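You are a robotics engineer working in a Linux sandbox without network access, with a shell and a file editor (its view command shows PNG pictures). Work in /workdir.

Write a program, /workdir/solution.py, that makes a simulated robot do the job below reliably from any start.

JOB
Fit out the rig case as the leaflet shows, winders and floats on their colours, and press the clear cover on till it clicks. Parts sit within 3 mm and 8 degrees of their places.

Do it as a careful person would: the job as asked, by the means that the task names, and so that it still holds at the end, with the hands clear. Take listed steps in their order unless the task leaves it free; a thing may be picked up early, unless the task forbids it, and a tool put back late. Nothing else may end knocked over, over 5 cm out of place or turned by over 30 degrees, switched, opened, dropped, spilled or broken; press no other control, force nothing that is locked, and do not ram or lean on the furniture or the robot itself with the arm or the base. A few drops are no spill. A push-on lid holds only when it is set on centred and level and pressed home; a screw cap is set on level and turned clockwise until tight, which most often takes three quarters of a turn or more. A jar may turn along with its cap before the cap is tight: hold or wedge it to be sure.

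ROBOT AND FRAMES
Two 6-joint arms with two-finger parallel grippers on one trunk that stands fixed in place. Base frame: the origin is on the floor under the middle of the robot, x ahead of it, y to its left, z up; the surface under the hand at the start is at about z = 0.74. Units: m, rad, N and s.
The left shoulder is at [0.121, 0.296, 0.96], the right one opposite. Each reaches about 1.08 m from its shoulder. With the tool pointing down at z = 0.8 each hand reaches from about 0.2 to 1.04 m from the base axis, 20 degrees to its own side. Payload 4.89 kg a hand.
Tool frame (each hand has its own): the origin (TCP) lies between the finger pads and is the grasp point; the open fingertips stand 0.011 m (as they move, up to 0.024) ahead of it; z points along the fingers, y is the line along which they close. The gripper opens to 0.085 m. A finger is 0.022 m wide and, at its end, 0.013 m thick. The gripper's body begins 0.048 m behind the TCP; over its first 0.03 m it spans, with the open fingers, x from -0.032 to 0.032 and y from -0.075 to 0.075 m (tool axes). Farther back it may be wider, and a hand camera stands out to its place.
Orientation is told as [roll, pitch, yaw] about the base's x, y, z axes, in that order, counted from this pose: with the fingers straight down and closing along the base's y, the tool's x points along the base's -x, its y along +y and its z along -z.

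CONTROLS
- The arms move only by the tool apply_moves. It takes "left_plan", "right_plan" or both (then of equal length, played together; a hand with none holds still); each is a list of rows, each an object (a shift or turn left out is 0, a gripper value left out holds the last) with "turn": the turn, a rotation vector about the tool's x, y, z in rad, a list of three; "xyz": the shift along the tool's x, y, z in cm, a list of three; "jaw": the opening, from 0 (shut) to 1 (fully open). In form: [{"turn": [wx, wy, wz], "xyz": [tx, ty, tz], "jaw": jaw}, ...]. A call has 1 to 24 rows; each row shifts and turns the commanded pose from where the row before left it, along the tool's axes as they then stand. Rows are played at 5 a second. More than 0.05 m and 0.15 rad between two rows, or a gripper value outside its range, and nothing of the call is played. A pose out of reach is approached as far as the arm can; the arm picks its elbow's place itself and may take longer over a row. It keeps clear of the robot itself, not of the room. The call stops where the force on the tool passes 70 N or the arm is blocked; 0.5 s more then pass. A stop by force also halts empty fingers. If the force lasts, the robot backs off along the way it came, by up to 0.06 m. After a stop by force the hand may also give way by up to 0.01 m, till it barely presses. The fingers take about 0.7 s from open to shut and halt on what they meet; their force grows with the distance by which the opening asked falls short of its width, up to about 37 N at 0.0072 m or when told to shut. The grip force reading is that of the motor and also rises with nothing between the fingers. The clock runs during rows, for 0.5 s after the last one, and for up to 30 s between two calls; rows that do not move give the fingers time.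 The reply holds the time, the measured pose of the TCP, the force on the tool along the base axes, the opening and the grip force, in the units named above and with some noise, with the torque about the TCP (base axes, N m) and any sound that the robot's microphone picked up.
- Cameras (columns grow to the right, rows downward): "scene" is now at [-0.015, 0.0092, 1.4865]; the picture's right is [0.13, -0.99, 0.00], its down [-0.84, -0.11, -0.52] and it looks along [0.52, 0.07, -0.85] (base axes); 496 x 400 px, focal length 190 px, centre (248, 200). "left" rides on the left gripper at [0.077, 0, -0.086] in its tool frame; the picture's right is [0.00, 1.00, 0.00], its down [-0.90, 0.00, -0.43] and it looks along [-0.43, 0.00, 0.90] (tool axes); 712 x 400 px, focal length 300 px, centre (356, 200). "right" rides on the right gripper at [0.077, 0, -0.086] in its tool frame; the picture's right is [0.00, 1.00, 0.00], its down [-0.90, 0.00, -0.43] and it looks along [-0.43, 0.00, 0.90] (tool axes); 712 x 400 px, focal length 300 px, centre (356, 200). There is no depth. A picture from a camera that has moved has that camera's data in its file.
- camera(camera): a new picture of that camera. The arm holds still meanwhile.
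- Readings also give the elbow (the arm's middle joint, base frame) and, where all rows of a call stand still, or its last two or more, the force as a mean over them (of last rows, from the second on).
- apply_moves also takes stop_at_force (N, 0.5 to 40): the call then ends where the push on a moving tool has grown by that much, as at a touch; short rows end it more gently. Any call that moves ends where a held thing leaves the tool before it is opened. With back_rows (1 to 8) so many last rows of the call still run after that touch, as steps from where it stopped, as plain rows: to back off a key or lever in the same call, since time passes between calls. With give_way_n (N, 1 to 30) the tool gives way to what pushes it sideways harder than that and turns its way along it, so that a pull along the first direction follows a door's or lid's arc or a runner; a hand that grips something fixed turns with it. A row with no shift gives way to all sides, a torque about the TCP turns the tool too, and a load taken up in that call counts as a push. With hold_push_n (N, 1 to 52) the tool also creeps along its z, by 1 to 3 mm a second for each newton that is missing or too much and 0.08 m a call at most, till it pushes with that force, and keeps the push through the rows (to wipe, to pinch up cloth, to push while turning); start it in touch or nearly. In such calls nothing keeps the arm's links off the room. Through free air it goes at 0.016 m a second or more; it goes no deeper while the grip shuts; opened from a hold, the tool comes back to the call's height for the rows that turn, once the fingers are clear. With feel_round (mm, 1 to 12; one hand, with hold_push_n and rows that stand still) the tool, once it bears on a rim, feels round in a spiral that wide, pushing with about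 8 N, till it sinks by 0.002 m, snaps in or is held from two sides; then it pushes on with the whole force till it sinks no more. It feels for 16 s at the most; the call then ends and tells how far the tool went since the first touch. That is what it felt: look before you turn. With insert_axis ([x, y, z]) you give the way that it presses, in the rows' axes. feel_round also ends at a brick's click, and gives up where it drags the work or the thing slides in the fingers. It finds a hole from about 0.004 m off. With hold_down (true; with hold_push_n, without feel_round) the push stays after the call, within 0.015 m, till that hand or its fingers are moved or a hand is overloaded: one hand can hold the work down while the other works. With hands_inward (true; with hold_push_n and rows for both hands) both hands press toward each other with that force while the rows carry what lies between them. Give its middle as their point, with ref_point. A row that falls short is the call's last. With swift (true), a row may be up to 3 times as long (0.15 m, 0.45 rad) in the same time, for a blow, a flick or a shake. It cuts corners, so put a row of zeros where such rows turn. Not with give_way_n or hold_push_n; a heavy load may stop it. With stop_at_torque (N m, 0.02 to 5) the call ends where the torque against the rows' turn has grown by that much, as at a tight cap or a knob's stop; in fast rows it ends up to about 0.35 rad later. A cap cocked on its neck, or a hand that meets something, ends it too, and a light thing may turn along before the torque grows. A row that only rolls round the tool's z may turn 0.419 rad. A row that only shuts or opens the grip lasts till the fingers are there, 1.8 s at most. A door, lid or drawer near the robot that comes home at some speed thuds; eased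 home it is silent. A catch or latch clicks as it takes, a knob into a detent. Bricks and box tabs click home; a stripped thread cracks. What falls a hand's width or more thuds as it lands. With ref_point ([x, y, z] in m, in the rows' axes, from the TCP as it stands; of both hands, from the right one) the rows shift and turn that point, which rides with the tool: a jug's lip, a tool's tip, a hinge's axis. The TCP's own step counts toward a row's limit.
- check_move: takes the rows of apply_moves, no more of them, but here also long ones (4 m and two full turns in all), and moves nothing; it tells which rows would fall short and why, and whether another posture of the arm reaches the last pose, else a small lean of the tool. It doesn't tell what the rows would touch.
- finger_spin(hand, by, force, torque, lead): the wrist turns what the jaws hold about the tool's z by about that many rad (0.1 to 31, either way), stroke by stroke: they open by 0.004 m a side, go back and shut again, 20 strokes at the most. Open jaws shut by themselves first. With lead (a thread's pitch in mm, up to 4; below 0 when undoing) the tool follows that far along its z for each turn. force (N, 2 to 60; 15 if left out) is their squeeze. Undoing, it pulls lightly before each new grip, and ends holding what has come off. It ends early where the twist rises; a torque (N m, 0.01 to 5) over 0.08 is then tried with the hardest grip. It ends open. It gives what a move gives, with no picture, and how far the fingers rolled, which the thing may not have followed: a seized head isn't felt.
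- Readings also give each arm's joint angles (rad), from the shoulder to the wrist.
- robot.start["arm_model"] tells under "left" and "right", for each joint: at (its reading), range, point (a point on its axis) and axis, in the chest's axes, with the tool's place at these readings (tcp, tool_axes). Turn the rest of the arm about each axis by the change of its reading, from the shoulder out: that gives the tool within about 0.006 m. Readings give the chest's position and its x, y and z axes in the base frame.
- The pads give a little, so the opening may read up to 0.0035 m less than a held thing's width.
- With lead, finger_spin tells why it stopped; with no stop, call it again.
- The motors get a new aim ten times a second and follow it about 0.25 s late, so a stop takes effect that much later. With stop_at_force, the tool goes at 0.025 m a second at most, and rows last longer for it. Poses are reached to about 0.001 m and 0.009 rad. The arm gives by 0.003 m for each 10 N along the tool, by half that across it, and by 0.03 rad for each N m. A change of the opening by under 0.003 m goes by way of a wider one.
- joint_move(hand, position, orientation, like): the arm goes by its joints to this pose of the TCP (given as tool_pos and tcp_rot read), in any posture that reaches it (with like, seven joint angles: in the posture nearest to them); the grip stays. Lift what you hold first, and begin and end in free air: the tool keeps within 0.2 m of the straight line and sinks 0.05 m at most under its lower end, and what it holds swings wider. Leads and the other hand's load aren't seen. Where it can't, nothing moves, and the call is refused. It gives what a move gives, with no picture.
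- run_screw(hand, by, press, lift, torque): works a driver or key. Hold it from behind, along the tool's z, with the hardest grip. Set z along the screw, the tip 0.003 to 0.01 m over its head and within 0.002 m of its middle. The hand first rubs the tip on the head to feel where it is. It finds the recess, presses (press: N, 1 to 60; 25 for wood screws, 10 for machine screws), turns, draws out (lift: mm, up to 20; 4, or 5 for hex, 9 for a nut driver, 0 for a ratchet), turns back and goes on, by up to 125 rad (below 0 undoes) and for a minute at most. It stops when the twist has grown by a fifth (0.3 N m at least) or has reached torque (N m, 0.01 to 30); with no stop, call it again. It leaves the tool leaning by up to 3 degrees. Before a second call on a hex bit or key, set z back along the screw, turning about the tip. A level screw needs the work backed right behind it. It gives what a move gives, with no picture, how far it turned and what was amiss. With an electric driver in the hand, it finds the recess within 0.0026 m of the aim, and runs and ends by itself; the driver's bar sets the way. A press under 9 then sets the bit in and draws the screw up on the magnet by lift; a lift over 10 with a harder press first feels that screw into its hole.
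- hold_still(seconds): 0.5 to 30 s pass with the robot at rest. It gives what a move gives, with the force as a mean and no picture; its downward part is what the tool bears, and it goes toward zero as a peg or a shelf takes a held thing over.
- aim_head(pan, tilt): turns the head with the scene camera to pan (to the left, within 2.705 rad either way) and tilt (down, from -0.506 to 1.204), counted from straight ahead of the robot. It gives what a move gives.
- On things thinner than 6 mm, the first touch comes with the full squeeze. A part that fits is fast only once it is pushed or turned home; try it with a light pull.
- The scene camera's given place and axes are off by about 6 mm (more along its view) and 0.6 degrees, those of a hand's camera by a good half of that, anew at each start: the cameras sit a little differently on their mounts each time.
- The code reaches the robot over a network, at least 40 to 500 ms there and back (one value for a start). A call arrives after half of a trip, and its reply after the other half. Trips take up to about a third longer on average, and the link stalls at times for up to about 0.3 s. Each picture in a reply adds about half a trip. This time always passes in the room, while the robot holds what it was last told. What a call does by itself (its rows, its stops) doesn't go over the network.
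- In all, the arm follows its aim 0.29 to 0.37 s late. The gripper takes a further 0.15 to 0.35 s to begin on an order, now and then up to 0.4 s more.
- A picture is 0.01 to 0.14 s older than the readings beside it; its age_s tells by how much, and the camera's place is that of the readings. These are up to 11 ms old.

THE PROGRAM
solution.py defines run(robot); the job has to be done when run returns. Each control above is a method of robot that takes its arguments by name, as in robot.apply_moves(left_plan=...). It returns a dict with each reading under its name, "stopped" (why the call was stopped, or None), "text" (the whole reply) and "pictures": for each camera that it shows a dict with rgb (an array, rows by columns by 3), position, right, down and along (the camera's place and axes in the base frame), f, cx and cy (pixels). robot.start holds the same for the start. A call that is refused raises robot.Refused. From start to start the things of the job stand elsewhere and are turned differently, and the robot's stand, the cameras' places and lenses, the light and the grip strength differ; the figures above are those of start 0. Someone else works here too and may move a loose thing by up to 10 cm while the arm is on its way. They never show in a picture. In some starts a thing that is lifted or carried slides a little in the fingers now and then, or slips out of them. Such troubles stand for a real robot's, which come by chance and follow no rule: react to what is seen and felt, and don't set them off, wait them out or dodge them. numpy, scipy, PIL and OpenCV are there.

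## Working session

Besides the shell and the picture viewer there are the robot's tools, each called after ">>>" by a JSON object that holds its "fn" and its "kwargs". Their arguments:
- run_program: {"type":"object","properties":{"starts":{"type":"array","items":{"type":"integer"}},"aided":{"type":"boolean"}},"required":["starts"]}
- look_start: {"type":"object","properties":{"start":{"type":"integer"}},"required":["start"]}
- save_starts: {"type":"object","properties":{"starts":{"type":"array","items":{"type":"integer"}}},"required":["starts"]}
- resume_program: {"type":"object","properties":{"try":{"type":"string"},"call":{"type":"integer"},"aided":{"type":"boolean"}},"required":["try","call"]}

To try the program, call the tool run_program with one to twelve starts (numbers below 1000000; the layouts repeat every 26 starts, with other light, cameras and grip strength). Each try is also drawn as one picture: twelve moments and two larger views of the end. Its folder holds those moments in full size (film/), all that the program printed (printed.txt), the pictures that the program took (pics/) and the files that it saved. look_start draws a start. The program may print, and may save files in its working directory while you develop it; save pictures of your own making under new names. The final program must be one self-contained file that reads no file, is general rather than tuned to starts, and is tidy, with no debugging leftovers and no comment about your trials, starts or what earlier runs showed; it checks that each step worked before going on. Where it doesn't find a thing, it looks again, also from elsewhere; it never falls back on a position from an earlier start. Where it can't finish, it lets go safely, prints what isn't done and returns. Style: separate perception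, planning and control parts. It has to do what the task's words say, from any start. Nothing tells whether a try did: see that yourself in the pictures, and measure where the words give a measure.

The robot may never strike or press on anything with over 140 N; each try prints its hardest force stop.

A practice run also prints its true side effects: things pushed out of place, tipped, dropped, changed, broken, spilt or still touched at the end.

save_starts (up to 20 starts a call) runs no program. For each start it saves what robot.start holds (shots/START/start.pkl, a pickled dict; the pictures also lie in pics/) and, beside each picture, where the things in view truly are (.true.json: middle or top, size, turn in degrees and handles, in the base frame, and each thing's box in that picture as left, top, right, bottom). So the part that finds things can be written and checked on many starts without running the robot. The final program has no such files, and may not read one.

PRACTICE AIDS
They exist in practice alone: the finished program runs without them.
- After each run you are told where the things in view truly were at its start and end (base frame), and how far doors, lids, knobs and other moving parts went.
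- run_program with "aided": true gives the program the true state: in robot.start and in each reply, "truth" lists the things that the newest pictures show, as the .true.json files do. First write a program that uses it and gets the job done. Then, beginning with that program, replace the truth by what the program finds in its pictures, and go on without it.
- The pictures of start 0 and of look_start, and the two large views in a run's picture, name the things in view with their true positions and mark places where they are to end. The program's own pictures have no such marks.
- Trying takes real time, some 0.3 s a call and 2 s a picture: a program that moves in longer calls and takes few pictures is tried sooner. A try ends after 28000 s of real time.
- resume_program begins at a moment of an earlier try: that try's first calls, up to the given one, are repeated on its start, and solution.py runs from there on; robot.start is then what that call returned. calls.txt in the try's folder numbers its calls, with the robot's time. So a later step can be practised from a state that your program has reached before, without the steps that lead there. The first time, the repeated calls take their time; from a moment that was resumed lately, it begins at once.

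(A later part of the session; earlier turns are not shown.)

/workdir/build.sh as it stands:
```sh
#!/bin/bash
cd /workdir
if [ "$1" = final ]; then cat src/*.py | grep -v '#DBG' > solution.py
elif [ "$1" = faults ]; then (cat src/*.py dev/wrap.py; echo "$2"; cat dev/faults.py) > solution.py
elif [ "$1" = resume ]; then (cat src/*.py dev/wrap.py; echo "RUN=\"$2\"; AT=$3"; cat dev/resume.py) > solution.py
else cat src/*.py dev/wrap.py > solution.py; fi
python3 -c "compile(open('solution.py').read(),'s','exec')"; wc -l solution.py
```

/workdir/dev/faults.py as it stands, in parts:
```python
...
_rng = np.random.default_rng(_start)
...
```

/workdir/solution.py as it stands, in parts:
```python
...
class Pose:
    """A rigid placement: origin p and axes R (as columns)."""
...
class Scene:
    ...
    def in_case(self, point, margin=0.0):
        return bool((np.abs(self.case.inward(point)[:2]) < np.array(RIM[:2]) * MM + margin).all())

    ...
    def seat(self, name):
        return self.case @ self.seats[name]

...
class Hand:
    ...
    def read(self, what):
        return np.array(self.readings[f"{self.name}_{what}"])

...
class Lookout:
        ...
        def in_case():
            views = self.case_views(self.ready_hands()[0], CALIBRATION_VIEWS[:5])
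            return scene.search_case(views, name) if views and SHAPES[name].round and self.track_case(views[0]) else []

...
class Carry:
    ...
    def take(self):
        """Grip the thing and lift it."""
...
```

```bash
cd /workdir && cat src/g_lookout.py; cat dev/faults.py dev/resume.py
```

```text
# ---------------------------------------------------------------- control: looking round

LOOK_DOWN = 0.44
OVERVIEWS = ((0.5, 0.22, 0.25), (0.42, 0.15, LOOK_DOWN), (0.45, 0.45, 0.3))
CALIBRATION_VIEWS = ((0.0, 0.3, 0.0), (1.5, 0.1, 0.06), (1.5, 0.2, -0.08), (0.0, 0.0, 0.08),
                     (-1.5, 0.2, 0.08), (-1.5, 0.0, -0.06))
CLOSE_OFFSETS = np.array([(0, 0), (25, 0), (50, 0), (0, 45), (0, -45), (-40, 0), (0, 80), (0, -80)]) * MM
SURE = {"winder": 0.55, "tub": 0.46, "float": 0.44, "sinker": 0.42, "divider": 0.45, "cover": 0.45}


def leaning(yaw, pitch):
    return yawed(yaw) @ turn([0, pitch, 0]) @ TOOL_DOWN


def camera_at(hand, place, axes):
    """The tool pose with these axes that brings the hand's camera to this place."""
    return Pose(place - axes @ hand.camera.mount.p, axes)


class Lookout:
    """Takes the hand cameras round and keeps the scene up to date."""

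    def __init__(self, hands):
        self.hands, self.scene = hands, Scene()
        self.calibrated = {}
        self.hand = hands["right"]

    def use(self, hand):
        """Make this the working hand; the other one gets out of its way."""
        for other in self.hands.values():
            if other is not hand:
                other.park()
        self.hand = hand
        return hand

    def view_from(self, hand, poses):
        """A list with the view from the first of these poses that the hand gets to, or an empty one."""
        body = hand_surface(round(hand.opening / MM))
        reachable = itertools.compress(poses, hand.arm.inverse(poses)[1] > 0.1)
        for pose in itertools.islice((pose for pose in reachable if hand.skyline.room(pose.outward(body)) >= 8), 8):
            if self.use(hand).travel(pose):
                return [hand.look()]
        return []

    def ready_hands(self):
        return sorted(self.calibrated.values(), key=lambda hand: hand is not self.hand)

    def overview(self, hand, stations):
        return [view for x, y, pitch in stations for view in
                self.view_from(hand, [camera_at(hand, [x, y * hand.side, TABLE + 0.51], leaning(0, pitch))])]

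    def case_views(self, hand, stations=CALIBRATION_VIEWS):
        """Views of the case from all round."""
        case, views = self.scene.case, []
        for yaw, pitch, aside in stations:
            poses = []
            for spin in (0, 0.4, -0.4):
                axes = leaning(wrap(2 * case.yaw + np.pi) / 2 + yaw + spin, pitch)
                right, down, along = (axes @ hand.camera.mount.R).T
                poses.append(camera_at(hand, case.p - 0.22 * along + 0.04 * down + aside * right, axes))
            views += self.view_from(hand, poses)
        return views

    def calibrate(self, hand):
        """Refine the hand camera's mount and white balance on the empty case, and read its colours."""
        scene = self.scene
        for _ in range(3):
            views = self.case_views(hand)
            if len(views) < 4:
                return
            case, score = fit_mount(views, scene.case.p)
            print("calibrated", hand.name, len(views), round(score, 2))  #DBG
            if score > 0.75:
                hand.camera.gains = white_balance(views, case)
                scene.case, scene.seats = case, seats(*read_colours(views, case))
                self.calibrated[hand.name] = hand
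                return
            scene.case = spot_case(views[-2:], *around(case.p, 0.13), (-8 * MM, 0, 8 * MM))
            hand.camera.mount = hand.camera.given

    def get_bearings(self):
        """Find the case and the board, calibrate the cameras, and survey the table."""
        scene, overviews = self.scene, []
        for stations in (OVERVIEWS[:2], OVERVIEWS[2:]):
            for hand in (self.hands["right"], self.hands["left"]):
                views = self.overview(hand, stations)
                overviews += views
                if scene.case is None:
                    fits = [fit_case([view], [spot_case([view], *WORK_AREA)])[::-1] for view in views]
                    print("case", [round(f[0], 2) for f in fits])  #DBG
                    score, case = best_of(fits)
                    scene.case = case if score > 0.4 else None
                if scene.case is not None and hand.name not in self.calibrated:
                    self.calibrate(hand)
            scene.board = find_board(overviews) if self.calibrated else None
            if scene.board is not None:
                break
        else:
            return False
        views = self.survey(scene.board.p, 0.3)
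        scene.leaflet = find_leaflet(overviews + views, scene.board)
        note("leaflet", "case leaflet", 0, scene.leaflet and scene.leaflet @ Pose([0, 0.095, 0.133]))  #DBG
        self.hands["left"].skyline = self.hands["right"].skyline = Terrain(leaflet_bodies(scene.leaflet))
        scene.assign(["cover"], scene.search(overviews, ["cover"], *WORK_AREA))
        for name, place in HOLDERS.items():
            scene.assign([name], [(*scene.refit(name, views, scene.board @ Pose(place)), name)])
        self.find_loose(views, scene.board.p, 0.32)
        self.locate("cover")
        return True

    def find_loose(self, views, middle, radius):
        """Look anew for all round parts that were last seen within this radius, or not at all."""
        scene = self.scene
        for kinds in (("winder", "tub"), ("float",), ("sinker",)):
            names = [name for name in SHAPES if SHAPES[name].kind in kinds and name not in scene.seated
                     and (name not in scene.poses or np.abs(scene.poses[name].p - middle)[:2].max() < radius - 0.02)]
            scene.assign(names, scene.search(views, names, *around(middle, radius)))

    def survey(self, middle, radius):
        """Views from straight above that cover this radius round a point."""
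        spread = radius - 0.13
        offsets = ((-0.45, 0.75), (0.4, 0.75), (1.0, 0.6), (1.0, -0.7), (0.4, -0.85), (-0.45, -0.85))
        if spread < 0.05:
            spread, offsets = 0.06, ((-0.5, 1.0), (1.0, 0.0), (-0.5, -1.0))
        views = []
        for offset in offsets:
            x, y = middle[:2] + spread * np.array(offset)
            for hand in self.ready_hands():
                place = [max(x, 0.27), y, TABLE + 0.36]
                taken = self.view_from(hand, [camera_at(hand, place, leaning(yaw, LOOK_DOWN)) for yaw in (0, 0.6, -0.6)])
                views += taken
                if taken:
                    break
        return views

    def close_views(self, point, facings, height):
        """Views from close over the point, taken from well apart and near these yaws."""
        for hand in self.ready_hands():
            views = []
            for facing in facings:
                yaws = sorted(np.arange(-np.pi, np.pi, np.pi / 8), key=lambda yaw: abs(wrap(yaw - facing)))
                poses = [Pose([*(point[:2] + offset), height], leaning(yaw, 0)) for offset in CLOSE_OFFSETS for yaw in yaws]
                views += self.view_from(hand, [pose for pose in poses if all(
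                    angle_between(pose.R[:, 0], view.tool.R[:, 0]) > 1.1 for view in views)])
            if len(views) == len(facings):
                return views
        return []

    def close_fit(self, name, guess):
        """Score and pose of the thing's best fit near the guess, and the close views that it comes from."""
        scene, shape = self.scene, SHAPES[name]
        facing, apart = (0.0, 0.7) if shape.round else (wrap(2 * guess.yaw) / 2, 1.0)
        height = max(TABLE + 0.125, guess.outward(shape.points)[:, 2].max() + 0.075)
        views = self.close_views(guess.p, (facing - apart, facing + apart), height)
        if views and scene.off_board(guess.p) < 0.02:
            scene.track_board(views)
        if views and scene.in_case(guess.p, 0.05):
            self.track_case(views[-1])
        score, pose = scene.fit_closely(name, views, guess)
        note("examine", name, score, pose)  #DBG
        return score, pose, views

    def examine(self, name, guess, wary=True):
        """Look closely for the thing near this pose; True if it is there."""
        scene, sure = self.scene, SURE[SHAPES[name].kind]
        score, pose, views = self.close_fit(name, guess)
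        if score > 0.8 * sure and np.linalg.norm((pose.p - guess.p)[:2]) > 0.02:
            score, pose, views = self.close_fit(name, pose)
        if score < sure:
            return False
        if wary and name in SINKERS and name not in scene.felt:
            for other in set(SINKERS) - {name, *scene.seated, *scene.felt}:
                rival, place = scene.fit_closely(other, views, pose)
                note("rival", other, rival, place)  #DBG
                if rival > score + 0.07 and np.linalg.norm(place.p - pose.p) < 0.008:
                    scene.relabel(name, other, place)
                    return name in scene.poses and self.examine(name, scene.poses.pop(name), wary=False)
        scene.poses[name] = pose
        scene.refresh(views, pose.p, name)
        return True

    def sightings(self, name, last):
        """Lists of fits of a missing thing, from ever farther round where it was last."""
        scene = self.scene

        def surveyed(middle, radius):
            return scene.search(self.survey(middle, radius), [name], *around(middle, radius))

        def in_case():
            views = self.case_views(self.ready_hands()[0], CALIBRATION_VIEWS[:5])
            return scene.search_case(views, name) if views and SHAPES[name].round and self.track_case(views[0]) else []

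        near_case = last is not None and scene.in_case(last.p, 0.06)
        if last is not None:
            yield surveyed(last.p, 0.14)
        if near_case and name not in SINKERS:
            yield in_case()
        for middle in (scene.case.p, scene.board.p) if near_case else (scene.board.p, scene.case.p):
            yield surveyed(middle, 0.32)
        if not near_case or name in SINKERS:
            yield in_case()

    def locate(self, name):
        """Find the thing where it was last seen, else nearby, else anywhere; True if it is found."""
        last = self.scene.poses.pop(name, None)
        if last is not None and self.examine(name, last):
            return True
        for fits in self.sightings(name, last):
            for score, pose, _ in ranked(fits)[:3]:
                note("sighted", name, score, pose)  #DBG
                if score > 0.8 * FOUND[SHAPES[name].kind] and self.examine(name, pose):
                    return True
        return False

    def track_case(self, view, hidden=()):
        """Update the case's pose from a view; False if the view doesn't show it well enough."""
        scene = self.scene
        bodies = scene.bodies() + list(hidden)
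        case, score = fit_case([view], [scene.case], bodies)
        if score < 0.6:
            case, score = max((case, score), fit_case([view], [spot_case([view], *around(case.p, 0.13))], hidden),
                              key=lambda fit: fit[1])
        note("case", "case", score, case)  #DBG
        if score > 0.45:
            scene.move_case(case)
        return score > 0.45


import os, re
_start = int(re.findall(r"start(\d+)", os.getcwd())[-1])
_rng = np.random.default_rng(_start)
_plan = FAULTS.get(_start % 26, FAULTS.get("all", {}))
_todo = {k: list(v) for k, v in _plan.items() if v}
_insert, _fit_part = Carry.insert, Job.fit_part
def _drop(self):
    kind = (_todo.get(self.name) or [None]).pop(0)
    if kind is None: return _insert(self)
    hand, scene = self.hand, self.scene
    seat = self.transfer.leave.tool; take = self.transfer.home.tool
    if kind == "keep":
        hand.travel(seat); print(f"  [{_T['n']}] DROP keep", self.name); raise Setback("kept for practice")
    if kind == "lift": goal = take.shifted([*_rng.uniform(-0.006, 0.006, 2), 0])
    elif kind == "way": goal = Pose(take.p + _rng.uniform(0.15, 0.6) * (seat.p - take.p), (take if _rng.random() < 0.5 else seat).R)
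    elif kind == "case": goal = Pose(seat.p + _rng.uniform(0.0, 0.06) * unit(take.p - seat.p), seat.R)
    elif kind == "over": goal = seat
    hand.travel(goal.nudged(np.r_[0, 0, 0, _rng.uniform(-0.04, 0.04, 3)]))
    print(f"  [{_T['n']}] DROP", kind, self.name)
    hand.set_opening(min(hand.opening + 0.012, 0.085)); hand.play([{"jaw": 0}, {}])
    raise Setback("dropped for practice")
Carry.insert = _drop
def _only(self, name):
    only = _plan.get("only", ONLY)
    if only is None or name in only: _fit_part(self, name)
Job.fit_part = _only
_advance, _do = Job.advance, Job.do
_drags = list(_plan.get("drag", []))
def _adv(self, name):
    if name in _drags:
        _drags.remove(name); ok = self.drag_clear(self.planner(name)); print(f"  [{_T['n']}] FORCED drag", name, ok)
        if ok: return True
    return _advance(self, name)
Job.advance = _adv
def _do2(self):
    if _plan.get("only", ONLY) == ["cover"]:
        self.lookout.get_bearings(); _fit_part(self, "cover")
    else: _do(self)
Job.do = _do2

def _bearings(self):
    D = pickle.load(open(f"/workdir/dev/ex_{RUN}.pk", "rb")); d = min(D["ex"], key=lambda e: abs(e["i"] - AT))["scene"]
    f = lambda p: p and Pose(*p); sc = self.scene
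    sc.case, sc.board, sc.leaflet = f(d["case"]), f(d["board"]), f(d["leaflet"])
    sc.poses = {k: f(v) for k, v in d["poses"].items()}; sc.seats = {k: f(v) for k, v in d["seats"].items()}; sc.seated = set(d["seated"])
    e = min(D["ex"], key=lambda e: abs(e["i"] - AT)); sc.poses[e["name"]] = Pose(*e["guess"])
    for h, (p, R, g) in D["cams"].items():
        hand = self.hands[h]; hand.camera.mount = Pose(p, R); hand.camera.gains = g; self.calibrated[h] = hand
        hand.skyline = Terrain(leaflet_bodies(sc.leaflet))
    self.hands["left"].play([{}])
    for hand in self.hands.values(): hand.aim = Aim(hand.tool)
    return True
Lookout.get_bearings = _bearings
_init = _Rec.__init__
def _init2(s, r):
    _init(s, r); st = dict(pickle.load(open(f"/workdir/runs/{RUN}/log0000.pk", "rb"))[0][2])
    st["pictures"] = {c: {**p, "rgb": cv2.imdecode(p["rgb"], 1)} for c, p in st["pictures"].items()}; s.start = st
_Rec.__init__ = _init2
```

```bash
cd /workdir && python3 - <<'EOF'
s=open('dev/faults.py').read()
s=s.replace('''    elif kind == "over": goal = seat
''','''    elif kind == "over": goal = seat
    elif kind == "path":
        pts = [take.p + t * (seat.p - take.p) for t in np.linspace(0, 1, 200)]
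        pts = [p for p in pts if scene.in_case(p, -0.005) and np.linalg.norm((p - seat.p)[:2]) > 0.008] or [seat.p]
        goal = Pose(pts[_rng.integers(len(pts))], seat.R)
''')
open('dev/faults.py','w').write(s)
EOF
./build.sh faults '
ONLY=None
_S=["small sinker","medium sinker","large sinker"]; _F=["orange float","white float"]; _W=["red winder","tub","green winder","blue winder"]
FAULTS={k:{_S[k%3]:["path"],_F[k%2]:["path"],_W[k%4]:["path"]} for k in range(20)}
' && cp solution.py dev/sol_037.py; cat dev/wrap.py dev/rp.py dev/dump.py dev/ex.py dev/lg.sh
```

```text
2607 solution.py


import pickle, traceback, time
np.set_printoptions(precision=2, suppress=True, linewidth=200)
_log = []; _truth = {}; _T = {"n": 0}
_names = {"spare hook tub": "tub", "clear cover": "cover"}
def note(what, name, score, pose):
    t = _truth.get(name)
    if pose is None: print(f"  [{_T['n']}]", what, name, "none"); return
    o = f"  [{_T['n']}] {what} {name} {score:.2f} at {(pose.p*1000).round(1)} tilt {np.degrees(np.arccos(np.clip(pose.axis[2],-1,1))):.1f} yaw {np.degrees(pose.yaw):.1f}"
    if t: o += f" | err {((pose.p-t['centre'])*1000).round(1)} true tilt {t['tilt']} yaw {t['yaw']}"
    print(o)
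class _Rec:
    def __init__(s, r): s.r = r; s.start = r.start; s.Refused = r.Refused; s.keep("start", {}, r.start)
    def keep(s, m, k, rep):
        d = dict(rep)
        if d.get("pictures"): d["pictures"] = {c: {**p, "rgb": cv2.imencode(".png", np.asarray(p["rgb"]))[1]} for c, p in d["pictures"].items()}
        for t in d.get("truth") or []: _truth[_names.get(t["name"], t["name"].replace("rig ", ""))] = t
        _log.append((m, k, d)); _T["n"] = len(_log) - 1
        if m == "apply_moves" and (rep["stopped"] and "stop_at_force" not in k): print(f"  [{_T['n']}] STOP", rep["stopped"])
        if m == "apply_moves":
            for key in rep:
                if "sound" in key or "hear" in key: print(f"  [{_T['n']}] SOUND", rep[key])
    def __getattr__(s, m):
        def f(**k):
            rep = getattr(s.r, m)(**k); s.keep(m, k, rep); return rep
        return f
_run = run
def run(robot):
    import builtins
    out = open("log.txt", "w"); real = builtins.print
    def both(*a, **k):
        real(*a, file=out, flush=True)
        if not str(a[0]).startswith((" ", "ca")): real(*a)
    globals()["print"] = both
    try: _run(_Rec(robot))
    except Exception: both("CRASH " + traceback.format_exc()[-1500:])
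    finally:
        for k in range(0, len(_log), 150): pickle.dump(_log[k:k + 150], open(f"log{k:04d}.pk", "wb"))
        both(" cpu", round(time.process_time()))
exec(open('/workdir/dev/lib.py').read())
def load_log(run):
    d=glob.glob(f'/workdir/runs/{run}*')[0]
    L=[x for f in sorted(glob.glob(d+'/log*.pk')) for x in pickle.load(open(f,'rb'))]
    for m,k,r in L:
        for p in (r.get('pictures') or {}).values(): p['png']=p['rgb']; p['rgb']=None
    return L
def pic(L,i,c=None):
    r=L[i][2]['pictures']; p=dict(r[c or L[i][1]['camera']]); p['rgb']=cv2.imdecode(p['png'],1); return p
_w=open('/workdir/dev/wrap.py').read(); exec(_w[:_w.index('class _Rec')])
class Done(Exception): pass
class Replay:
    class Refused(Exception): pass
    def __init__(s,L,upto=None): s.L=L; s.i=0; s.upto=upto or len(L)-1; s.start=s.rep(0)
    def rep(s,i):
        d=dict(s.L[i][2])
        if d.get('pictures'): d['pictures']={c:pic(s.L,i,c) for c in d['pictures']}
        for t in d.get("truth") or []: _truth[_names.get(t["name"], t["name"].replace("rig ", ""))] = t
        _T['n']=i; return d
    def __getattr__(s,m):
        def f(**k):
            s.i+=1
            if s.i>s.upto: raise Done()
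            if s.L[s.i][0]!=m: print('DIVERGED at',s.i,m,s.L[s.i][0]); raise Done()
            return s.rep(s.i)
        return f
def replay(run,upto=None):
    L=load_log(run); job=Job(Replay(L,upto))
    try: job.do()
    except Done: pass
    return job,L
def reading(L,i):
    while 'left_tool_pos' not in L[i][2]: i-=1
    return L[i][2]
def view_at(L,i,cams):
    h=L[i][1]['camera']; r=reading(L,i); v=View(pic(L,i),cams[h],start_tool(r,h),r[h+'_gripper_width']); v.hand=h; v.i=i
    v.truth={_names.get(t["name"], t["name"].replace("rig ", "")):t for t in L[i][2].get('truth',[])}; return v
def cams_of(run):
    f=f'/tmp/cams_{run}.pk'
    if not os.path.exists(f):
        L=load_log(run); hands={}
        rb=Replay(L); rd=dict(rb.start); out={}
        for h in HANDS:
            c=Camera(rd['pictures'][h],start_tool(rd,h)); idx=[i for i,(m,k,r) in enumerate(L) if m=='camera' and k['camera']==h][:8]
            V=[view_at(L,i,{h:c}) for i in idx]; V=[v for v in V if v.pose.p[2]<1.05][:6]
            t=[v.truth['case'] for v in V if 'case' in v.truth][0]; g=level_pose(*t['centre'][:2],TABLE,np.radians(t['yaw']))
            case,sc=fit_case(V,[fit_case([v],[spot_case([v],*around(g.p,0.05))])[0] for v in V],calibrate=True)
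            out[h]=(c.mount.p,c.mount.R,white_balance(V,case))
        pickle.dump(out,open(f,'wb'))
    o=pickle.load(open(f,'rb')); cams={}
    for h in HANDS:
        c=Camera.__new__(Camera); c.mount=c.given=Pose(*o[h][:2]); c.gains=o[h][2]; cams[h]=c
    return cams
def crop(v,p,r=60,z=3):
    c=np.round(v.project(np.array(p))).astype(int); im=np.pad(np.clip(v.rgb*110/np.median(v.rgb),0,255),((400,400),(400,400),(0,0)))
    c=np.clip(c,-300,[1000,700])
    return cv2.resize(im[c[1]+400-r:c[1]+400+r,c[0]+400-r:c[0]+400+r],None,fx=z,fy=z,interpolation=cv2.INTER_CUBIC).clip(0,255)
def shots(L,a,b): return [i for i in range(a,min(b+1,len(L))) if L[i][0]=='camera']
def drawfit(v,name,pose,centre,r=55,z=3,paint=None,col=(0,255,0),im=None):
    c=np.round(v.project(np.array(centre))).astype(int)
    if im is None:
        if paint is None: im=crop(v,centre,r,z)
        else: im=np.dstack([cv2.resize(np.pad(paint*255,400)[c[1]+400-r:c[1]+400+r,c[0]+400-r:c[0]+400+r],None,fx=z,fy=z)]*3)
    im=np.ascontiguousarray(im).astype(np.uint8)
    if pose is not None:
        for pts,_,_ in outline(v,SHAPES[name],pose,3):
            for p in (v.project(pts)-c+r+0.5)*z: cv2.circle(im,(int(p[0]),int(p[1])),1,col,-1)
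    return im
def scene_of(L,i,without=()):
    T={}
    for m,k,r in L[:i+1]:
        for t in r.get('truth') or []: T[_names.get(t["name"], t["name"].replace("rig ", ""))]=t
    sc=Scene(); lp=lambda t:level_pose(*t['centre'][:2],TABLE,np.radians(t['yaw']))
    sc.case=lp(T['case']); sc.board=lp(T['case parts board'])
    return sc,T
# dump.py RUN : replay with the run's own solution and pickle every examine's views and scene
import sys,os,glob,pickle,copy
run=sys.argv[1]; d=glob.glob(f'/workdir/runs/{run}*')[0]; src=open(sys.argv[2]).read()
_rp=open('/workdir/dev/rp.py').read(); os.chdir(d); _RUN=run
exec(src); exec(_rp[_rp.index('def load_log'):_rp.index('_w=open')]); exec(_rp[_rp.index('class Done'):_rp.index('def reading')])
def plain(sc):
    f=lambda p: p and (p.p,p.R)
    return dict(case=f(sc.case),board=f(sc.board),leaflet=f(sc.leaflet),poses={k:f(v) for k,v in sc.poses.items()},seats={k:f(v) for k,v in sc.seats.items()},seated=set(sc.seated))
out=[]; _fc=Scene.fit_closely
def fc(self,name,views,guess):
    r=_fc(self,name,views,guess); out.append(dict(i=_T['n'],name=name,scene=plain(self),guess=(guess.p,guess.R),got=(r[0],r[1] and (r[1].p,r[1].R)),truth=_truth.get(name))); return r
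Scene.fit_closely=fc
print=lambda *a,**k:None
job,L=replay(_RUN,int(sys.argv[3]) if len(sys.argv)>3 else None)
pickle.dump(dict(ex=out,cams={h:(c.camera.mount.p,c.camera.mount.R,c.camera.gains) for h,c in job.hands.items()}),open(f'/workdir/dev/ex_{_RUN}.pk','wb'))
sys.stdout.write(f'{_RUN} {len(out)} {_T["n"]} of {len(L)}\n')
exec(open('/workdir/dev/rp.py').read())
def unplain(d):
    f=lambda p: p and Pose(*p); sc=Scene(); sc.case,sc.board,sc.leaflet=f(d['case']),f(d['board']),f(d['leaflet'])
    sc.poses={k:f(v) for k,v in d['poses'].items()}; sc.seats={k:f(v) for k,v in d['seats'].items()}; sc.seated=set(d['seated']); return sc
def examines(run):
    D=pickle.load(open(f'/workdir/dev/ex_{run}.pk','rb')); L=load_log(run); cams={}
    for h,(p,R,g) in D['cams'].items():
        c=Camera.__new__(Camera); c.mount=c.given=Pose(p,R); c.gains=g; cams[h]=c
    r=L[0][2]; chest=Pose(r["chest position"], np.array(r["chest axes"]).T); arms={h:Kinematics(r["arm_model"][h],chest) for h in HANDS}
    for e in D['ex']:
        idx=shots(L,e['i']-14,e['i'])[-2:]
        e['views']=lambda idx=idx:[view_at(L,i,cams) for i in idx]; e['sc']=unplain(e['scene']); e['guess']=Pose(*e['guess']); e['pose']=e['got'][1] and Pose(*e['got'][1]); e['arms']=arms; e['run']=run; e['L']=L; e['cams']=cams
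        yield e
#!/bin/bash
# lg.sh run pattern
grep -v "^left_\|^right_\|^head\|^stopped" runs/$1*/log.txt | grep -E "$2" | sed -E 's/ at \[[^]]*\]//; s/ +/ /g; s/true tilt/tt/; s/time: .*//' | cut -c1-${3:-150}
```

>>> {"fn": "run_program", "kwargs": {"starts": [363,361,347,348,349,353,354,356], "aided": true}}

```text
start 363: the program ran to its end; ended at 930 s after 544 calls; force stops 0; side effects: none; picture: runs/037_start363/film.png
truly, at the start (base frame, m): rig case middle [0.418, -0.214, 0.752], turned 94.0 degrees; long divider middle [0.54, 0.195, 0.77], turned -90.0 degrees; short divider middle [0.415, 0.265, 0.77], turned -90.0 degrees; red rig winder middle [0.453, 0.101, 0.775], turned 0.0 degrees; orange rig winder middle [0.453, 0.348, 0.775], turned -102.0 degrees; yellow rig winder middle [0.713, 0.129, 0.766], turned 101.0 degrees; green rig winder middle [0.776, 0.283, 0.766], turned -124.0 degrees; blue rig winder middle [0.722, 0.036, 0.766], turned -34.0 degrees; spare hook tub middle [0.35, 0.07, 0.757], turned -91.0 degrees; small sinker middle [0.701, 0.17, 0.758], turned -121.0 degrees; medium sinker middle [0.739, 0.229, 0.76], turned -9.0 degrees; large sinker middle [0.442, 0.172, 0.771], turned 103.0 degrees; orange float middle [0.47, -0.044, 0.767], turned 110.0 degrees; white float middle [0.7, 0.32, 0.767], turned 164.0 degrees; clear cover middle [0.647, -0.155, 0.782], turned -93.0 degrees; yellow beaded hook middle [0.427, -0.458, 0.756], turned -82.0 degrees
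truly, at the end (base frame, m): rig case middle [0.416, -0.215, 0.752], turned 94.0 degrees; long divider middle [0.416, -0.215, 0.766], turned -86.0 degrees; short divider middle [0.45, -0.194, 0.766], turned -176.0 degrees; red rig winder middle [0.387, -0.314, 0.771], turned -86.0 degrees; orange rig winder middle [0.384, -0.281, 0.771], turned -86.0 degrees; yellow rig winder middle [0.382, -0.246, 0.771], turned 94.0 degrees; green rig winder middle [0.379, -0.213, 0.771], turned -86.0 degrees; blue rig winder middle [0.378, -0.178, 0.771], turned -86.0 degrees; spare hook tub middle [0.372, -0.13, 0.762], turned -88.0 degrees; medium sinker middle [0.459, -0.268, 0.765], turned -73.0 degrees; large sinker middle [0.455, -0.227, 0.767], turned 70.0 degrees; orange float middle [0.45, -0.162, 0.772], turned 70.0 degrees; white float middle [0.447, -0.12, 0.772], turned 127.0 degrees; clear cover middle [0.416, -0.215, 0.794], turned -86.0 degrees
The rig case is fitted out and closed.

start 361: the program ran to its end; ended at 833 s after 534 calls; force stops 0; side effects: none; picture: runs/037_start361/film.png
truly, at the start (base frame, m): rig case middle [0.435, -0.229, 0.752], turned 77.0 degrees; long divider middle [0.53, 0.15, 0.77], turned -92.0 degrees; short divider middle [0.408, 0.225, 0.77], turned -92.0 degrees; red rig winder middle [0.783, 0.065, 0.766], turned 82.0 degrees; orange rig winder middle [0.634, -0.007, 0.775], turned -73.0 degrees; yellow rig winder middle [0.452, 0.301, 0.775], turned 4.0 degrees; green rig winder middle [0.374, 0.219, 0.775], turned -22.0 degrees; blue rig winder middle [0.396, 0.306, 0.775], turned -112.0 degrees; spare hook tub middle [0.376, 0.008, 0.766], turned -2.0 degrees; small sinker middle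 [0.381, 0.126, 0.767], turned 29.0 degrees; medium sinker middle [0.538, -0.012, 0.769], turned 170.0 degrees; large sinker middle [0.638, 0.043, 0.771], turned 1.0 degrees; orange float middle [0.725, -0.084, 0.767], turned -128.0 degrees; white float middle [0.701, 0.151, 0.767], turned 0.0 degrees; clear cover middle [0.673, -0.252, 0.782], turned -93.0 degrees; case parts board middle [0.51, 0.151, 0.753], turned -92.0 degrees
truly, at the end (base frame, m): rig case middle [0.436, -0.227, 0.752], turned 76.0 degrees; long divider middle [0.436, -0.227, 0.766], turned -104.0 degrees; short divider middle [0.474, -0.218, 0.766], turned 166.0 degrees; red rig winder middle [0.377, -0.313, 0.771], turned 76.0 degrees; orange rig winder middle [0.386, -0.279, 0.771], turned -104.0 degrees; yellow rig winder middle [0.395, -0.246, 0.771], turned -104.0 degrees; green rig winder middle [0.402, -0.213, 0.771], turned -104.0 degrees; blue rig winder middle [0.411, -0.18, 0.771], turned -104.0 degrees; spare hook tub middle [0.421, -0.134, 0.762], turned 22.0 degrees; small sinker middle [0.451, -0.327, 0.763], turned -4.0 degrees; medium sinker middle [0.46, -0.291, 0.765], turned 91.0 degrees; large sinker middle [0.47, -0.251, 0.767], turned -25.0 degrees; orange float middle [0.485, -0.187, 0.772], turned 154.0 degrees; white float middle [0.495, -0.147, 0.772], turned -45.0 degrees; clear cover middle [0.436, -0.227, 0.794], turned -104.0 degrees
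large sinker: it slipped out of the fingers
The rig case is fitted out and closed.

start 347: the program ran to its end; ended at 2664 s after 1621 calls; force stops 0; side effects: none; picture: runs/037_start347/film.png
truly, at the start (base frame, m): rig case middle [0.347, -0.313, 0.752], turned -99.0 degrees; long divider middle [0.44, 0.095, 0.77], turned -90.0 degrees; short divider middle [0.315, 0.165, 0.77], turned -90.0 degrees; red rig winder middle [0.424, 0.281, 0.766], turned -84.0 degrees; orange rig winder middle [0.602, 0.087, 0.766], turned 75.0 degrees; yellow rig winder middle [0.303, 0.087, 0.775], turned -169.0 degrees; green rig winder middle [0.281, -0.073, 0.775], turned -119.0 degrees; blue rig winder middle [0.617, 0.257, 0.748], turned -167.0 degrees; spare hook tub middle [0.605, -0.021, 0.757], turned -102.0 degrees; medium sinker middle [0.595, 0.028, 0.76], turned -92.0 degrees; large sinker middle [0.618, 0.183, 0.762], turned -62.0 degrees; orange float middle [0.453, 0.24, 0.776], turned -73.0 degrees; white float middle [0.613, -0.105, 0.767], turned 142.0 degrees; clear cover middle [0.55, -0.304, 0.782], turned -95.0 degrees; red beaded hook middle [0.509, -0.562, 0.756], turned -76.0 degrees; case parts board middle [0.42, 0.095, 0.753], turned -90.0 degrees
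truly, at the end (base frame, m): rig case middle [0.347, -0.312, 0.752], turned -98.0 degrees; long divider middle [0.347, -0.312, 0.766], turned -98.0 degrees; short divider middle [0.309, -0.325, 0.766], turned -8.0 degrees; red rig winder middle [0.397, -0.221, 0.771], turned -98.0 degrees; orange rig winder middle [0.393, -0.255, 0.771], turned 82.0 degrees; yellow rig winder middle [0.388, -0.289, 0.771], turned -98.0 degrees; green rig winder middle [0.382, -0.322, 0.771], turned -98.0 degrees; blue rig winder middle [0.378, -0.356, 0.771], turned 82.0 degrees; spare hook tub middle [0.368, -0.4, 0.77], turned 40.0 degrees; small sinker middle [0.345, -0.218, 0.752], turned 146.0 degrees; medium sinker middle [0.318, -0.25, 0.765], turned -117.0 degrees; large sinker middle [0.312, -0.291, 0.767], turned -123.0 degrees; orange float middle [0.302, -0.354, 0.772], turned -161.0 degrees; white float middle [0.321, -0.366, 0.758], turned 156.0 degrees; clear cover middle [0.55, -0.304, 0.782], turned -95.0 degrees
tub: dropped for practice
tub: the grip had the wrong width
tub: the grip had the wrong width
tub: the fingers can't get at it
tub: the grip had the wrong width
tub: the fingers can't get at it
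tub: the fingers can't get at it
small sinker: dropped for practice
small sinker: the fingers can't get at it
small sinker: the grip had the wrong width
small sinker: the fingers touched something on the way down
small sinker: it can't be found
white float: dropped for practice
white float: the fingers can't get at it
tub: the fingers can't get at it
small sinker: it can't be found
white float: it can't be found
tub: the fingers can't get at it
small sinker: the fingers can't get at it
small sinker: the fingers can't get at it
small sinker: the fingers can't get at it
small sinker: it can't be found
white float: it can't be found
Not in place: tub, small sinker, white float, cover

start 348: the program ran to its end; ended at 2806 s after 1778 calls; force stops 0; side effects: none; picture: runs/037_start348/film.png
truly, at the start (base frame, m): rig case middle [0.41, -0.26, 0.752], turned -96.0 degrees; long divider middle [0.49, 0.095, 0.77], turned -90.0 degrees; short divider middle [0.365, 0.165, 0.77], turned -90.0 degrees; red rig winder middle [0.296, -0.148, 0.766], turned -6.0 degrees; orange rig winder middle [0.429, 0.187, 0.775], turned 98.0 degrees; yellow rig winder middle [0.665, 0.211, 0.766], turned -85.0 degrees; green rig winder middle [0.334, 0.246, 0.775], turned 19.0 degrees; blue rig winder middle [0.317, -0.012, 0.766], turned -12.0 degrees; spare hook tub middle [0.365, 0.025, 0.766], turned -90.0 degrees; small sinker middle [0.434, -0.016, 0.767], turned 73.0 degrees; medium sinker middle [0.353, -0.105, 0.76], turned 5.0 degrees; large sinker middle [0.403, 0.277, 0.762], turned -41.0 degrees; orange float middle [0.357, 0.101, 0.776], turned -41.0 degrees; white float middle [0.307, 0.095, 0.767], turned -121.0 degrees; clear cover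 middle [0.601, -0.365, 0.782], turned -93.0 degrees; case parts board middle [0.47, 0.095, 0.753], turned -90.0 degrees
truly, at the end (base frame, m): rig case middle [0.408, -0.259, 0.752], turned -95.0 degrees; long divider middle [0.409, -0.259, 0.766], turned -95.0 degrees; short divider middle [0.372, -0.273, 0.766], turned 175.0 degrees; red rig winder middle [0.453, -0.166, 0.771], turned -95.0 degrees; orange rig winder middle [0.45, -0.2, 0.771], turned 85.0 degrees; yellow rig winder middle [0.448, -0.234, 0.771], turned -95.0 degrees; green rig winder middle [0.38, -0.204, 0.769], turned -62.0 degrees; blue rig winder middle [0.441, -0.301, 0.771], turned 85.0 degrees; spare hook tub middle [0.436, -0.348, 0.762], turned -97.0 degrees; small sinker middle [0.379, -0.163, 0.763], turned 73.0 degrees; medium sinker middle [0.37, -0.06, 0.769], turned -139.0 degrees; large sinker middle [0.372, -0.241, 0.767], turned -58.0 degrees; orange float middle [0.366, -0.306, 0.772], turned 29.0 degrees; white float middle [0.362, -0.347, 0.772], turned 143.0 degrees; clear cover middle [0.601, -0.365, 0.782], turned -93.0 degrees
green winder: dropped for practice
green winder: it can't be found
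small sinker: it doesn't go into its place
medium sinker: dropped for practice
medium sinker: it doesn't go into its place
medium sinker: it doesn't go into its place
medium sinker: it doesn't go into its place
medium sinker: it doesn't go into its place
medium sinker: it doesn't go into its place
medium sinker: it doesn't go into its place
medium sinker: it doesn't go into its place
medium sinker: it doesn't go into its place
large sinker: it doesn't go into its place
orange float: dropped for practice
green winder: the fingers can't get at it
medium sinker: the fingers can't get at it
green winder: the fingers can't get at it
medium sinker: the fingers can't get at it
Not in place: green winder, medium sinker, cover

start 349: the program ran to its end; ended at 2791 s after 1481 calls; force stops 0; side effects: none; picture: runs/037_start349/film.png
truly, at the start (base frame, m): rig case middle [0.341, -0.322, 0.752], turned -88.0 degrees; long divider middle [0.44, 0.045, 0.77], turned -90.0 degrees; short divider middle [0.315, 0.115, 0.77], turned -90.0 degrees; red rig winder middle [0.601, 0.071, 0.766], turned 170.0 degrees; orange rig winder middle [0.293, 0.035, 0.775], turned -83.0 degrees; yellow rig winder middle [0.638, 0.156, 0.766], turned -95.0 degrees; green rig winder middle [0.255, -0.028, 0.766], turned 47.0 degrees; blue rig winder middle [0.558, 0.072, 0.775], turned -10.0 degrees; spare hook tub middle [0.606, -0.007, 0.757], turned -114.0 degrees; medium sinker middle [0.325, -0.1, 0.769], turned -93.0 degrees; large sinker middle [0.615, -0.136, 0.762], turned 176.0 degrees; orange float middle [0.535, 0.225, 0.767], turned 36.0 degrees; white float middle [0.549, -0.031, 0.776], turned 161.0 degrees; clear cover middle [0.542, -0.321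, 0.782], turned -88.0 degrees; case leaflet middle [0.762, -0.118, 0.873], turned -94.0 degrees; red beaded hook middle [0.509, -0.612, 0.756], turned -76.0 degrees
truly, at the end (base frame, m): rig case middle [0.342, -0.321, 0.752], turned -88.0 degrees; long divider middle [0.341, -0.321, 0.766], turned -88.0 degrees; short divider middle [0.307, -0.34, 0.766], turned 2.0 degrees; red rig winder middle [0.374, -0.223, 0.771], turned 92.0 degrees; orange rig winder middle [0.376, -0.256, 0.771], turned -88.0 degrees; yellow rig winder middle [0.377, -0.292, 0.771], turned -88.0 degrees; green rig winder middle [0.378, -0.325, 0.771], turned 93.0 degrees; blue rig winder middle [0.38, -0.358, 0.771], turned 92.0 degrees; spare hook tub middle [0.38, -0.408, 0.762], turned 175.0 degrees; small sinker middle [0.301, -0.229, 0.763], turned -107.0 degrees; medium sinker middle [0.302, -0.266, 0.765], turned -32.0 degrees; large sinker middle [0.349, -0.283, 0.795], turned -131.0 degrees; orange float middle [0.305, -0.372, 0.772], turned -46.0 degrees; white float middle [0.439, -0.222, 0.753], turned -148.0 degrees; clear cover middle [0.542, -0.321, 0.782], turned -88.0 degrees
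long divider: it isn't in its place
blue winder: dropped for practice
blue winder: it can't be found
tub: it doesn't go into its place
tub: it doesn't go into its place
tub: it doesn't go into its place
large sinker: dropped for practice
large sinker: it can't be found
white float: dropped for practice
white float: the fingers can't get at it
large sinker: it can't be found
white float: the fingers can't get at it
large sinker: the grip had the wrong width
large sinker: the grip had the wrong width
large sinker: it can't be found
white float: the fingers can't get at it
Not in place: large sinker, white float, cover

start 353: the program ran to its end; ended at 1655 s after 992 calls; force stops 0; side effects: none; picture: runs/037_start353/film.png
truly, at the start (base frame, m): rig case middle [0.282, -0.23, 0.752], turned 78.0 degrees; long divider middle [0.39, 0.195, 0.77], turned -90.0 degrees; short divider middle [0.265, 0.265, 0.77], turned -90.0 degrees; red rig winder middle [0.561, 0.008, 0.766], turned 124.0 degrees; orange rig winder middle [0.556, 0.09, 0.766], turned 113.0 degrees; yellow rig winder middle [0.516, 0.328, 0.755], turned -180.0 degrees; green rig winder middle [0.4, 0.35, 0.775], turned -110.0 degrees; blue rig winder middle [0.343, 0.298, 0.775], turned -97.0 degrees; spare hook tub middle [0.278, 0.171, 0.766], turned 23.0 degrees; medium sinker middle [0.206, 0.067, 0.749], turned 86.0 degrees; large sinker middle [0.251, 0.397, 0.751], turned 176.0 degrees; orange float middle [0.35, 0.227, 0.776], turned -76.0 degrees; white float middle [0.416, 0.049, 0.776], turned -43.0 degrees; clear cover middle [0.507, -0.16, 0.782], turned -92.0 degrees; case leaflet middle [0.719, -0.055, 0.873], turned -84.0 degrees; case parts board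 middle [0.37, 0.195, 0.753], turned -90.0 degrees
truly, at the end (base frame, m): rig case middle [0.29, -0.234, 0.752], turned 83.0 degrees; long divider middle [0.289, -0.234, 0.766], turned -97.0 degrees; short divider middle [0.327, -0.22, 0.766], turned 173.0 degrees; red rig winder middle [0.241, -0.325, 0.771], turned 83.0 degrees; orange rig winder middle [0.245, -0.291, 0.771], turned 83.0 degrees; yellow rig winder middle [0.251, -0.258, 0.771], turned -97.0 degrees; green rig winder middle [0.254, -0.224, 0.771], turned -97.0 degrees; blue rig winder middle [0.258, -0.19, 0.771], turned -97.0 degrees; spare hook tub middle [0.265, -0.142, 0.762], turned -42.0 degrees; small sinker middle [0.315, -0.331, 0.763], turned -176.0 degrees; medium sinker middle [0.32, -0.294, 0.765], turned 161.0 degrees; large sinker middle [0.325, -0.254, 0.767], turned 94.0 degrees; orange float middle [0.334, -0.188, 0.772], turned -67.0 degrees; white float middle [0.34, -0.147, 0.772], turned -72.0 degrees; clear cover middle [0.29, -0.234, 0.794], turned -97.0 degrees
blue winder: dropped for practice
small sinker: dropped for practice
white float: dropped for practice
white float: the fingers touched something on the way down
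white float: the fingers can't get at it
The rig case is fitted out and closed.

start 354: the program ran to its end; ended at 3148 s after 2006 calls; force stops 0; side effects: none; picture: runs/037_start354/film.png
truly, at the start (base frame, m): rig case middle [0.287, -0.142, 0.752], turned -92.0 degrees; long divider middle [0.39, 0.195, 0.77], turned -90.0 degrees; short divider middle [0.265, 0.265, 0.77], turned -90.0 degrees; red rig winder middle [0.575, 0.214, 0.766], turned -75.0 degrees; orange rig winder middle [0.563, 0.095, 0.766], turned -67.0 degrees; yellow rig winder middle [0.506, 0.347, 0.775], turned -179.0 degrees; green rig winder middle [0.615, 0.311, 0.766], turned 171.0 degrees; blue rig winder middle [0.418, 0.291, 0.775], turned -176.0 degrees; spare hook tub middle [0.234, 0.335, 0.766], turned 10.0 degrees; large sinker middle [0.217, 0.206, 0.762], turned -98.0 degrees; orange float middle [0.409, 0.36, 0.776], turned -47.0 degrees; white float middle [0.317, 0.232, 0.776], turned -7.0 degrees; clear cover middle [0.491, -0.153, 0.782], turned -77.0 degrees; case leaflet middle [0.729, -0.092, 0.873], turned -89.0 degrees; case parts board middle [0.37, 0.195, 0.753], turned -90.0 degrees
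truly, at the end (base frame, m): rig case middle [0.286, -0.097, 0.752], turned -89.0 degrees; long divider middle [0.286, -0.097, 0.766], turned -89.0 degrees; short divider middle [0.251, -0.116, 0.766], turned -179.0 degrees; red rig winder middle [0.321, 0.001, 0.771], turned 91.0 degrees; orange rig winder middle [0.321, -0.033, 0.771], turned 91.0 degrees; yellow rig winder middle [0.32, -0.068, 0.771], turned 91.0 degrees; green rig winder middle [0.322, -0.101, 0.771], turned 91.0 degrees; blue rig winder middle [0.323, -0.135, 0.771], turned 91.0 degrees; spare hook tub middle [0.323, -0.183, 0.762], turned 40.0 degrees; small sinker middle [0.246, -0.005, 0.763], turned -32.0 degrees; medium sinker middle [0.27, -0.042, 0.754], turned -164.0 degrees; large sinker middle [0.248, -0.082, 0.767], turned -150.0 degrees; orange float middle [0.27, -0.095, 0.766], turned -154.0 degrees; white float middle [0.249, -0.189, 0.772], turned -30.0 degrees; clear cover middle [0.491, -0.153, 0.782], turned -77.0 degrees
red winder: dropped for practice
red winder: it can't be found
orange winder: it doesn't go into its place
orange winder: it doesn't go into its place
orange winder: it doesn't go into its place
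orange winder: it doesn't go into its place
orange winder: it doesn't go into its place
orange winder: it doesn't go into its place
orange winder: it doesn't go into its place
orange winder: it doesn't go into its place
medium sinker: dropped for practice
medium sinker: it can't be found
orange float: dropped for practice
orange float: the fingers can't get at it
red winder: it can't be found
medium sinker: the fingers can't get at it
medium sinker: it can't be found
orange float: the fingers can't get at it
medium sinker: the fingers can't get at it
medium sinker: it can't be found
orange float: the fingers can't get at it
Not in place: medium sinker, orange float, cover

start 356: the program ran to its end; ended at 1180 s after 703 calls; force stops 0; side effects: none; picture: runs/037_start356/film.png
truly, at the start (base frame, m): rig case middle [0.481, -0.279, 0.752], turned -92.0 degrees; long divider middle [0.59, 0.095, 0.77], turned -90.0 degrees; short divider middle [0.465, 0.165, 0.77], turned -90.0 degrees; red rig winder middle [0.466, 0.257, 0.775], turned -11.0 degrees; orange rig winder middle [0.777, 0.228, 0.766], turned -74.0 degrees; yellow rig winder middle [0.51, -0.045, 0.775], turned 168.0 degrees; green rig winder middle [0.514, 0.244, 0.775], turned 159.0 degrees; blue rig winder middle [0.663, -0.084, 0.766], turned -91.0 degrees; spare hook tub middle [0.408, 0.162, 0.757], turned 65.0 degrees; small sinker middle [0.566, 0.074, 0.767], turned 14.0 degrees; medium sinker middle [0.563, -0.1, 0.749], turned -4.0 degrees; large sinker middle [0.6, 0.245, 0.771], turned 41.0 degrees; orange float middle [0.631, 0.1, 0.776], turned 30.0 degrees; white float middle [0.428, -0.106, 0.767], turned -28.0 degrees; clear cover middle [0.679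, -0.244, 0.782], turned -79.0 degrees; case leaflet middle [0.929, -0.073, 0.873], turned -93.0 degrees
truly, at the end (base frame, m): rig case middle [0.479, -0.28, 0.752], turned -92.0 degrees; long divider middle [0.479, -0.28, 0.766], turned -92.0 degrees; short divider middle [0.443, -0.296, 0.766], turned 178.0 degrees; red rig winder middle [0.518, -0.184, 0.771], turned -91.0 degrees; orange rig winder middle [0.518, -0.218, 0.771], turned -92.0 degrees; yellow rig winder middle [0.517, -0.252, 0.771], turned -92.0 degrees; green rig winder middle [0.514, -0.285, 0.771], turned 88.0 degrees; blue rig winder middle [0.513, -0.319, 0.771], turned -92.0 degrees; spare hook tub middle [0.511, -0.367, 0.762], turned 13.0 degrees; small sinker middle [0.444, -0.185, 0.763], turned 26.0 degrees; medium sinker middle [0.443, -0.222, 0.765], turned 44.0 degrees; large sinker middle [0.442, -0.263, 0.767], turned 58.0 degrees; orange float middle [0.44, -0.329, 0.772], turned -125.0 degrees; white float middle [0.438, -0.371, 0.772], turned -122.0 degrees; clear cover middle [0.479, -0.28, 0.794], turned -92.0 degrees
green winder: dropped for practice
small sinker: dropped for practice
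orange float: dropped for practice
The rig case is fitted out and closed.
```

```bash
cd /workdir; (python3 dev/dump.py 037_start347 /workdir/dev/sol_037.py > /tmp/d347.txt 2>&1; python3 dev/dump.py 037_start349 /workdir/dev/sol_037.py > /tmp/d349.txt 2>&1) & (python3 dev/dump.py 037_start348 /workdir/dev/sol_037.py > /tmp/d348.txt 2>&1; python3 dev/dump.py 037_start354 /workdir/dev/sol_037.py > /tmp/d354.txt 2>&1) & 
for r in 347 348 349 354; do echo == $r; grep -n "DROP\|cpu" runs/037_start$r/log.txt; done
dev/lg.sh 037_start348 "green winder" 130 | sed -n 4,22p; echo; dev/lg.sh 037_start354 "red winder" 130 | sed -n 4,22p; echo; dev/lg.sh 037_start349 "blue winder" 130 | sed -n 4,18p
```

```text
== 347
125:  [347] DROP path tub
164:  [449] DROP path small sinker
301:  [922] DROP path white float
500: cpu 899
== 348
93:  [271] DROP path green winder
175:  [537] DROP path medium sinker
425:  [1480] DROP path orange float
534: cpu 299
== 349
127:  [359] DROP path blue winder
267:  [882] DROP path large sinker
315:  [1034] DROP path white float
467: cpu 471
== 354
56:  [181] DROP path red winder
362:  [1269] DROP path medium sinker
407:  [1422] DROP path orange float
572: cpu 497
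 [94] gripped green winder 0.00 tilt 89.9 yaw -161.3 | err [-0.2 0.5 -0.9] tt 0 yaw 19.0
 [259] examine green winder 0.93 tilt 90.3 yaw -127.1 | err [-0.1 0.1 -0.4] tt 0 yaw -45.0
 [265] confirm green winder 0.75 tilt 90.3 yaw -131.6 | err [ 0. -0. -1.2] tt 0 yaw -45.0
 [268] gripped green winder 0.00 tilt 90.3 yaw -44.9 | err [ 0.1 -0.1 -0.4] tt 0 yaw -45.0
 [271] DROP path green winder
 [273] lost green winder 0.00 tilt 179.5 yaw 175.2 | err [ 52.1 -4.3 101.4] tt 128 yaw -90.0
green winder: dropped for practice
 [280] examine green winder 0.00 tilt 91.8 yaw -29.8 | err [ 50.3 -2.1 -22.5] tt 128 yaw -90.0
 [304] sighted green winder 0.26 tilt 89.1 yaw 155.9 | err [ 77.7 -100.4 -14.1] tt 128 yaw -90.0
 [304] sighted green winder 0.25 tilt 88.6 yaw -0.9 | err [ 90.1 -101.5 -16. ] tt 128 yaw -90.0
 [304] sighted green winder 0.16 tilt 71.8 yaw 59.6 | err [ 24.1 -23.9 34.4] tt 128 yaw -90.0
green winder: it can't be found
 [1686] sighted green winder 0.61 tilt 11.1 yaw 121.0 | err [ 0.7 -0.7 4.8] tt 90 yaw 170.0
 [1692] examine green winder 0.80 tilt 1.4 yaw 61.1 | err [ 0.3 -0. 0.5] tt 90 yaw 170.0
 [1708] examine green winder 0.20 tilt 28.5 yaw 54.6 | err [-5.3 2.4 -2.1] tt 90 yaw -62.0
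 [1732] sighted green winder 0.52 tilt 20.1 yaw 155.8 | err [0.3 0.1 8.6] tt 90 yaw -62.0
 [1738] examine green winder 0.75 tilt 26.5 yaw 155.7 | err [-0.2 0.9 0.4] tt 90 yaw -62.0
green winder: the fingers can't get at it
 [1760] examine green winder 0.68 tilt 22.7 yaw 153.7 | err [-0.1 1.1 -0.9] tt 90 yaw -62.0

 [178] gripped red winder 0.00 tilt 89.8 yaw 104.9 | err [-0.4 0.1 -0.7] tt 0 yaw -75.0
 [181] DROP path red winder
 [183] lost red winder 0.00 tilt 177.7 yaw -179.6 | err [ 1.8 27.5 116.1] tt 90 yaw 103.0
red winder: dropped for practice
 [190] examine red winder 0.20 tilt 94.7 yaw -40.1 | err [ -0.3 23.7 -15.4] tt 90 yaw 103.0
 [214] sighted red winder 0.16 tilt 45.1 yaw -163.6 | err [ -9.8 -169.8 -6. ] tt 90 yaw 103.0
 [214] sighted red winder 0.16 tilt 88.0 yaw 14.9 | err [-15.2 -53.1 1.1] tt 90 yaw 103.0
 [214] sighted red winder 0.15 tilt 88.2 yaw 15.8 | err [-13.2 -50.8 1.2] tt 90 yaw 103.0
red winder: it can't be found
 [1521] sighted red winder 0.44 tilt 23.7 yaw 92.8 | err [-0.1 -0.1 10.3] tt 92 yaw 91.0
 [1521] sighted red winder 0.12 tilt 60.5 yaw 79.5 | err [-65.4 -2.1 34.5] tt 92 yaw 91.0
 [1521] sighted red winder 0.08 tilt 90.0 yaw 83.2 | err [ -67.5 -112.7 0. ] tt 92 yaw 91.0
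red winder: it can't be found
 [1753] sighted red winder 0.45 tilt 22.8 yaw 88.5 | err [-0.7 1.8 5.4] tt 92 yaw 91.0
 [1759] examine red winder 0.75 tilt 5.4 yaw 94.4 | err [0.1 0.9 0.6] tt 92 yaw 91.0
 [1766] confirm red winder 0.58 tilt 0.3 yaw 91.8 | err [0.4 0.7 1.9] tt 92 yaw 91.0
 [1770] gripped red winder 0.00 tilt 174.6 yaw -130.4 | err [ 0.5 0.4 -0.5] tt 92 yaw 90.0
 [1783] examine red winder 0.92 tilt 178.7 yaw -44.9 | err [-0. -0.4 -0.1] tt 90 yaw 95.0
 [1790] confirm red winder 0.73 tilt 179.3 yaw -45.2 | err [-0.4 -0.2 0.2] tt 90 yaw 95.0

 [89] gripped blue winder 0.00 tilt 90.6 yaw 170.3 | err [0.1 0.3 0.4] tt 0 yaw -10.0
 [344] examine blue winder 0.94 tilt 90.3 yaw 143.4 | err [-0.7 -0.2 0.8] tt 0 yaw 45.0
 [350] confirm blue winder 0.75 tilt 90.2 yaw -45.9 | err [-1.1 0.3 2.5] tt 0 yaw 45.0
 [356] gripped blue winder 0.00 tilt 90.3 yaw -135.4 | err [-0.2 0.3 0.8] tt 0 yaw 45.0
 [359] DROP path blue winder
 [361] lost blue winder 0.00 tilt 178.5 yaw -179.4 | err [-20. 39.2 115.6] tt 91 yaw -178.0
blue winder: dropped for practice
 [368] examine blue winder 0.13 tilt 86.7 yaw 64.2 | err [-24.3 40.1 -7. ] tt 91 yaw -178.0
 [394] sighted blue winder 0.31 tilt 39.6 yaw -139.7 | err [-5.5 1.7 11.9] tt 91 yaw -178.0
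 [394] sighted blue winder 0.28 tilt 89.0 yaw 6.2 | err [-34.4 17.2 13.2] tt 91 yaw -178.0
 [394] sighted blue winder 0.13 tilt 88.3 yaw 57.0 | err [-72.8 83.9 28.1] tt 91 yaw -178.0
 [412] sighted blue winder 0.27 tilt 86.3 yaw 171.4 | err [ 5.1 -242.3 -8.2] tt 91 yaw -178.0
blue winder: it can't be found
 [1118] sighted blue winder 0.78 tilt 21.8 yaw 4.7 | err [-0.8 1.1 -0.2] tt 78 yaw 3.0
 [1124] examine blue winder 0.90 tilt 25.4 yaw 33.5 | err [-0.4 0.4 0. ] tt 78 yaw 3.0
```

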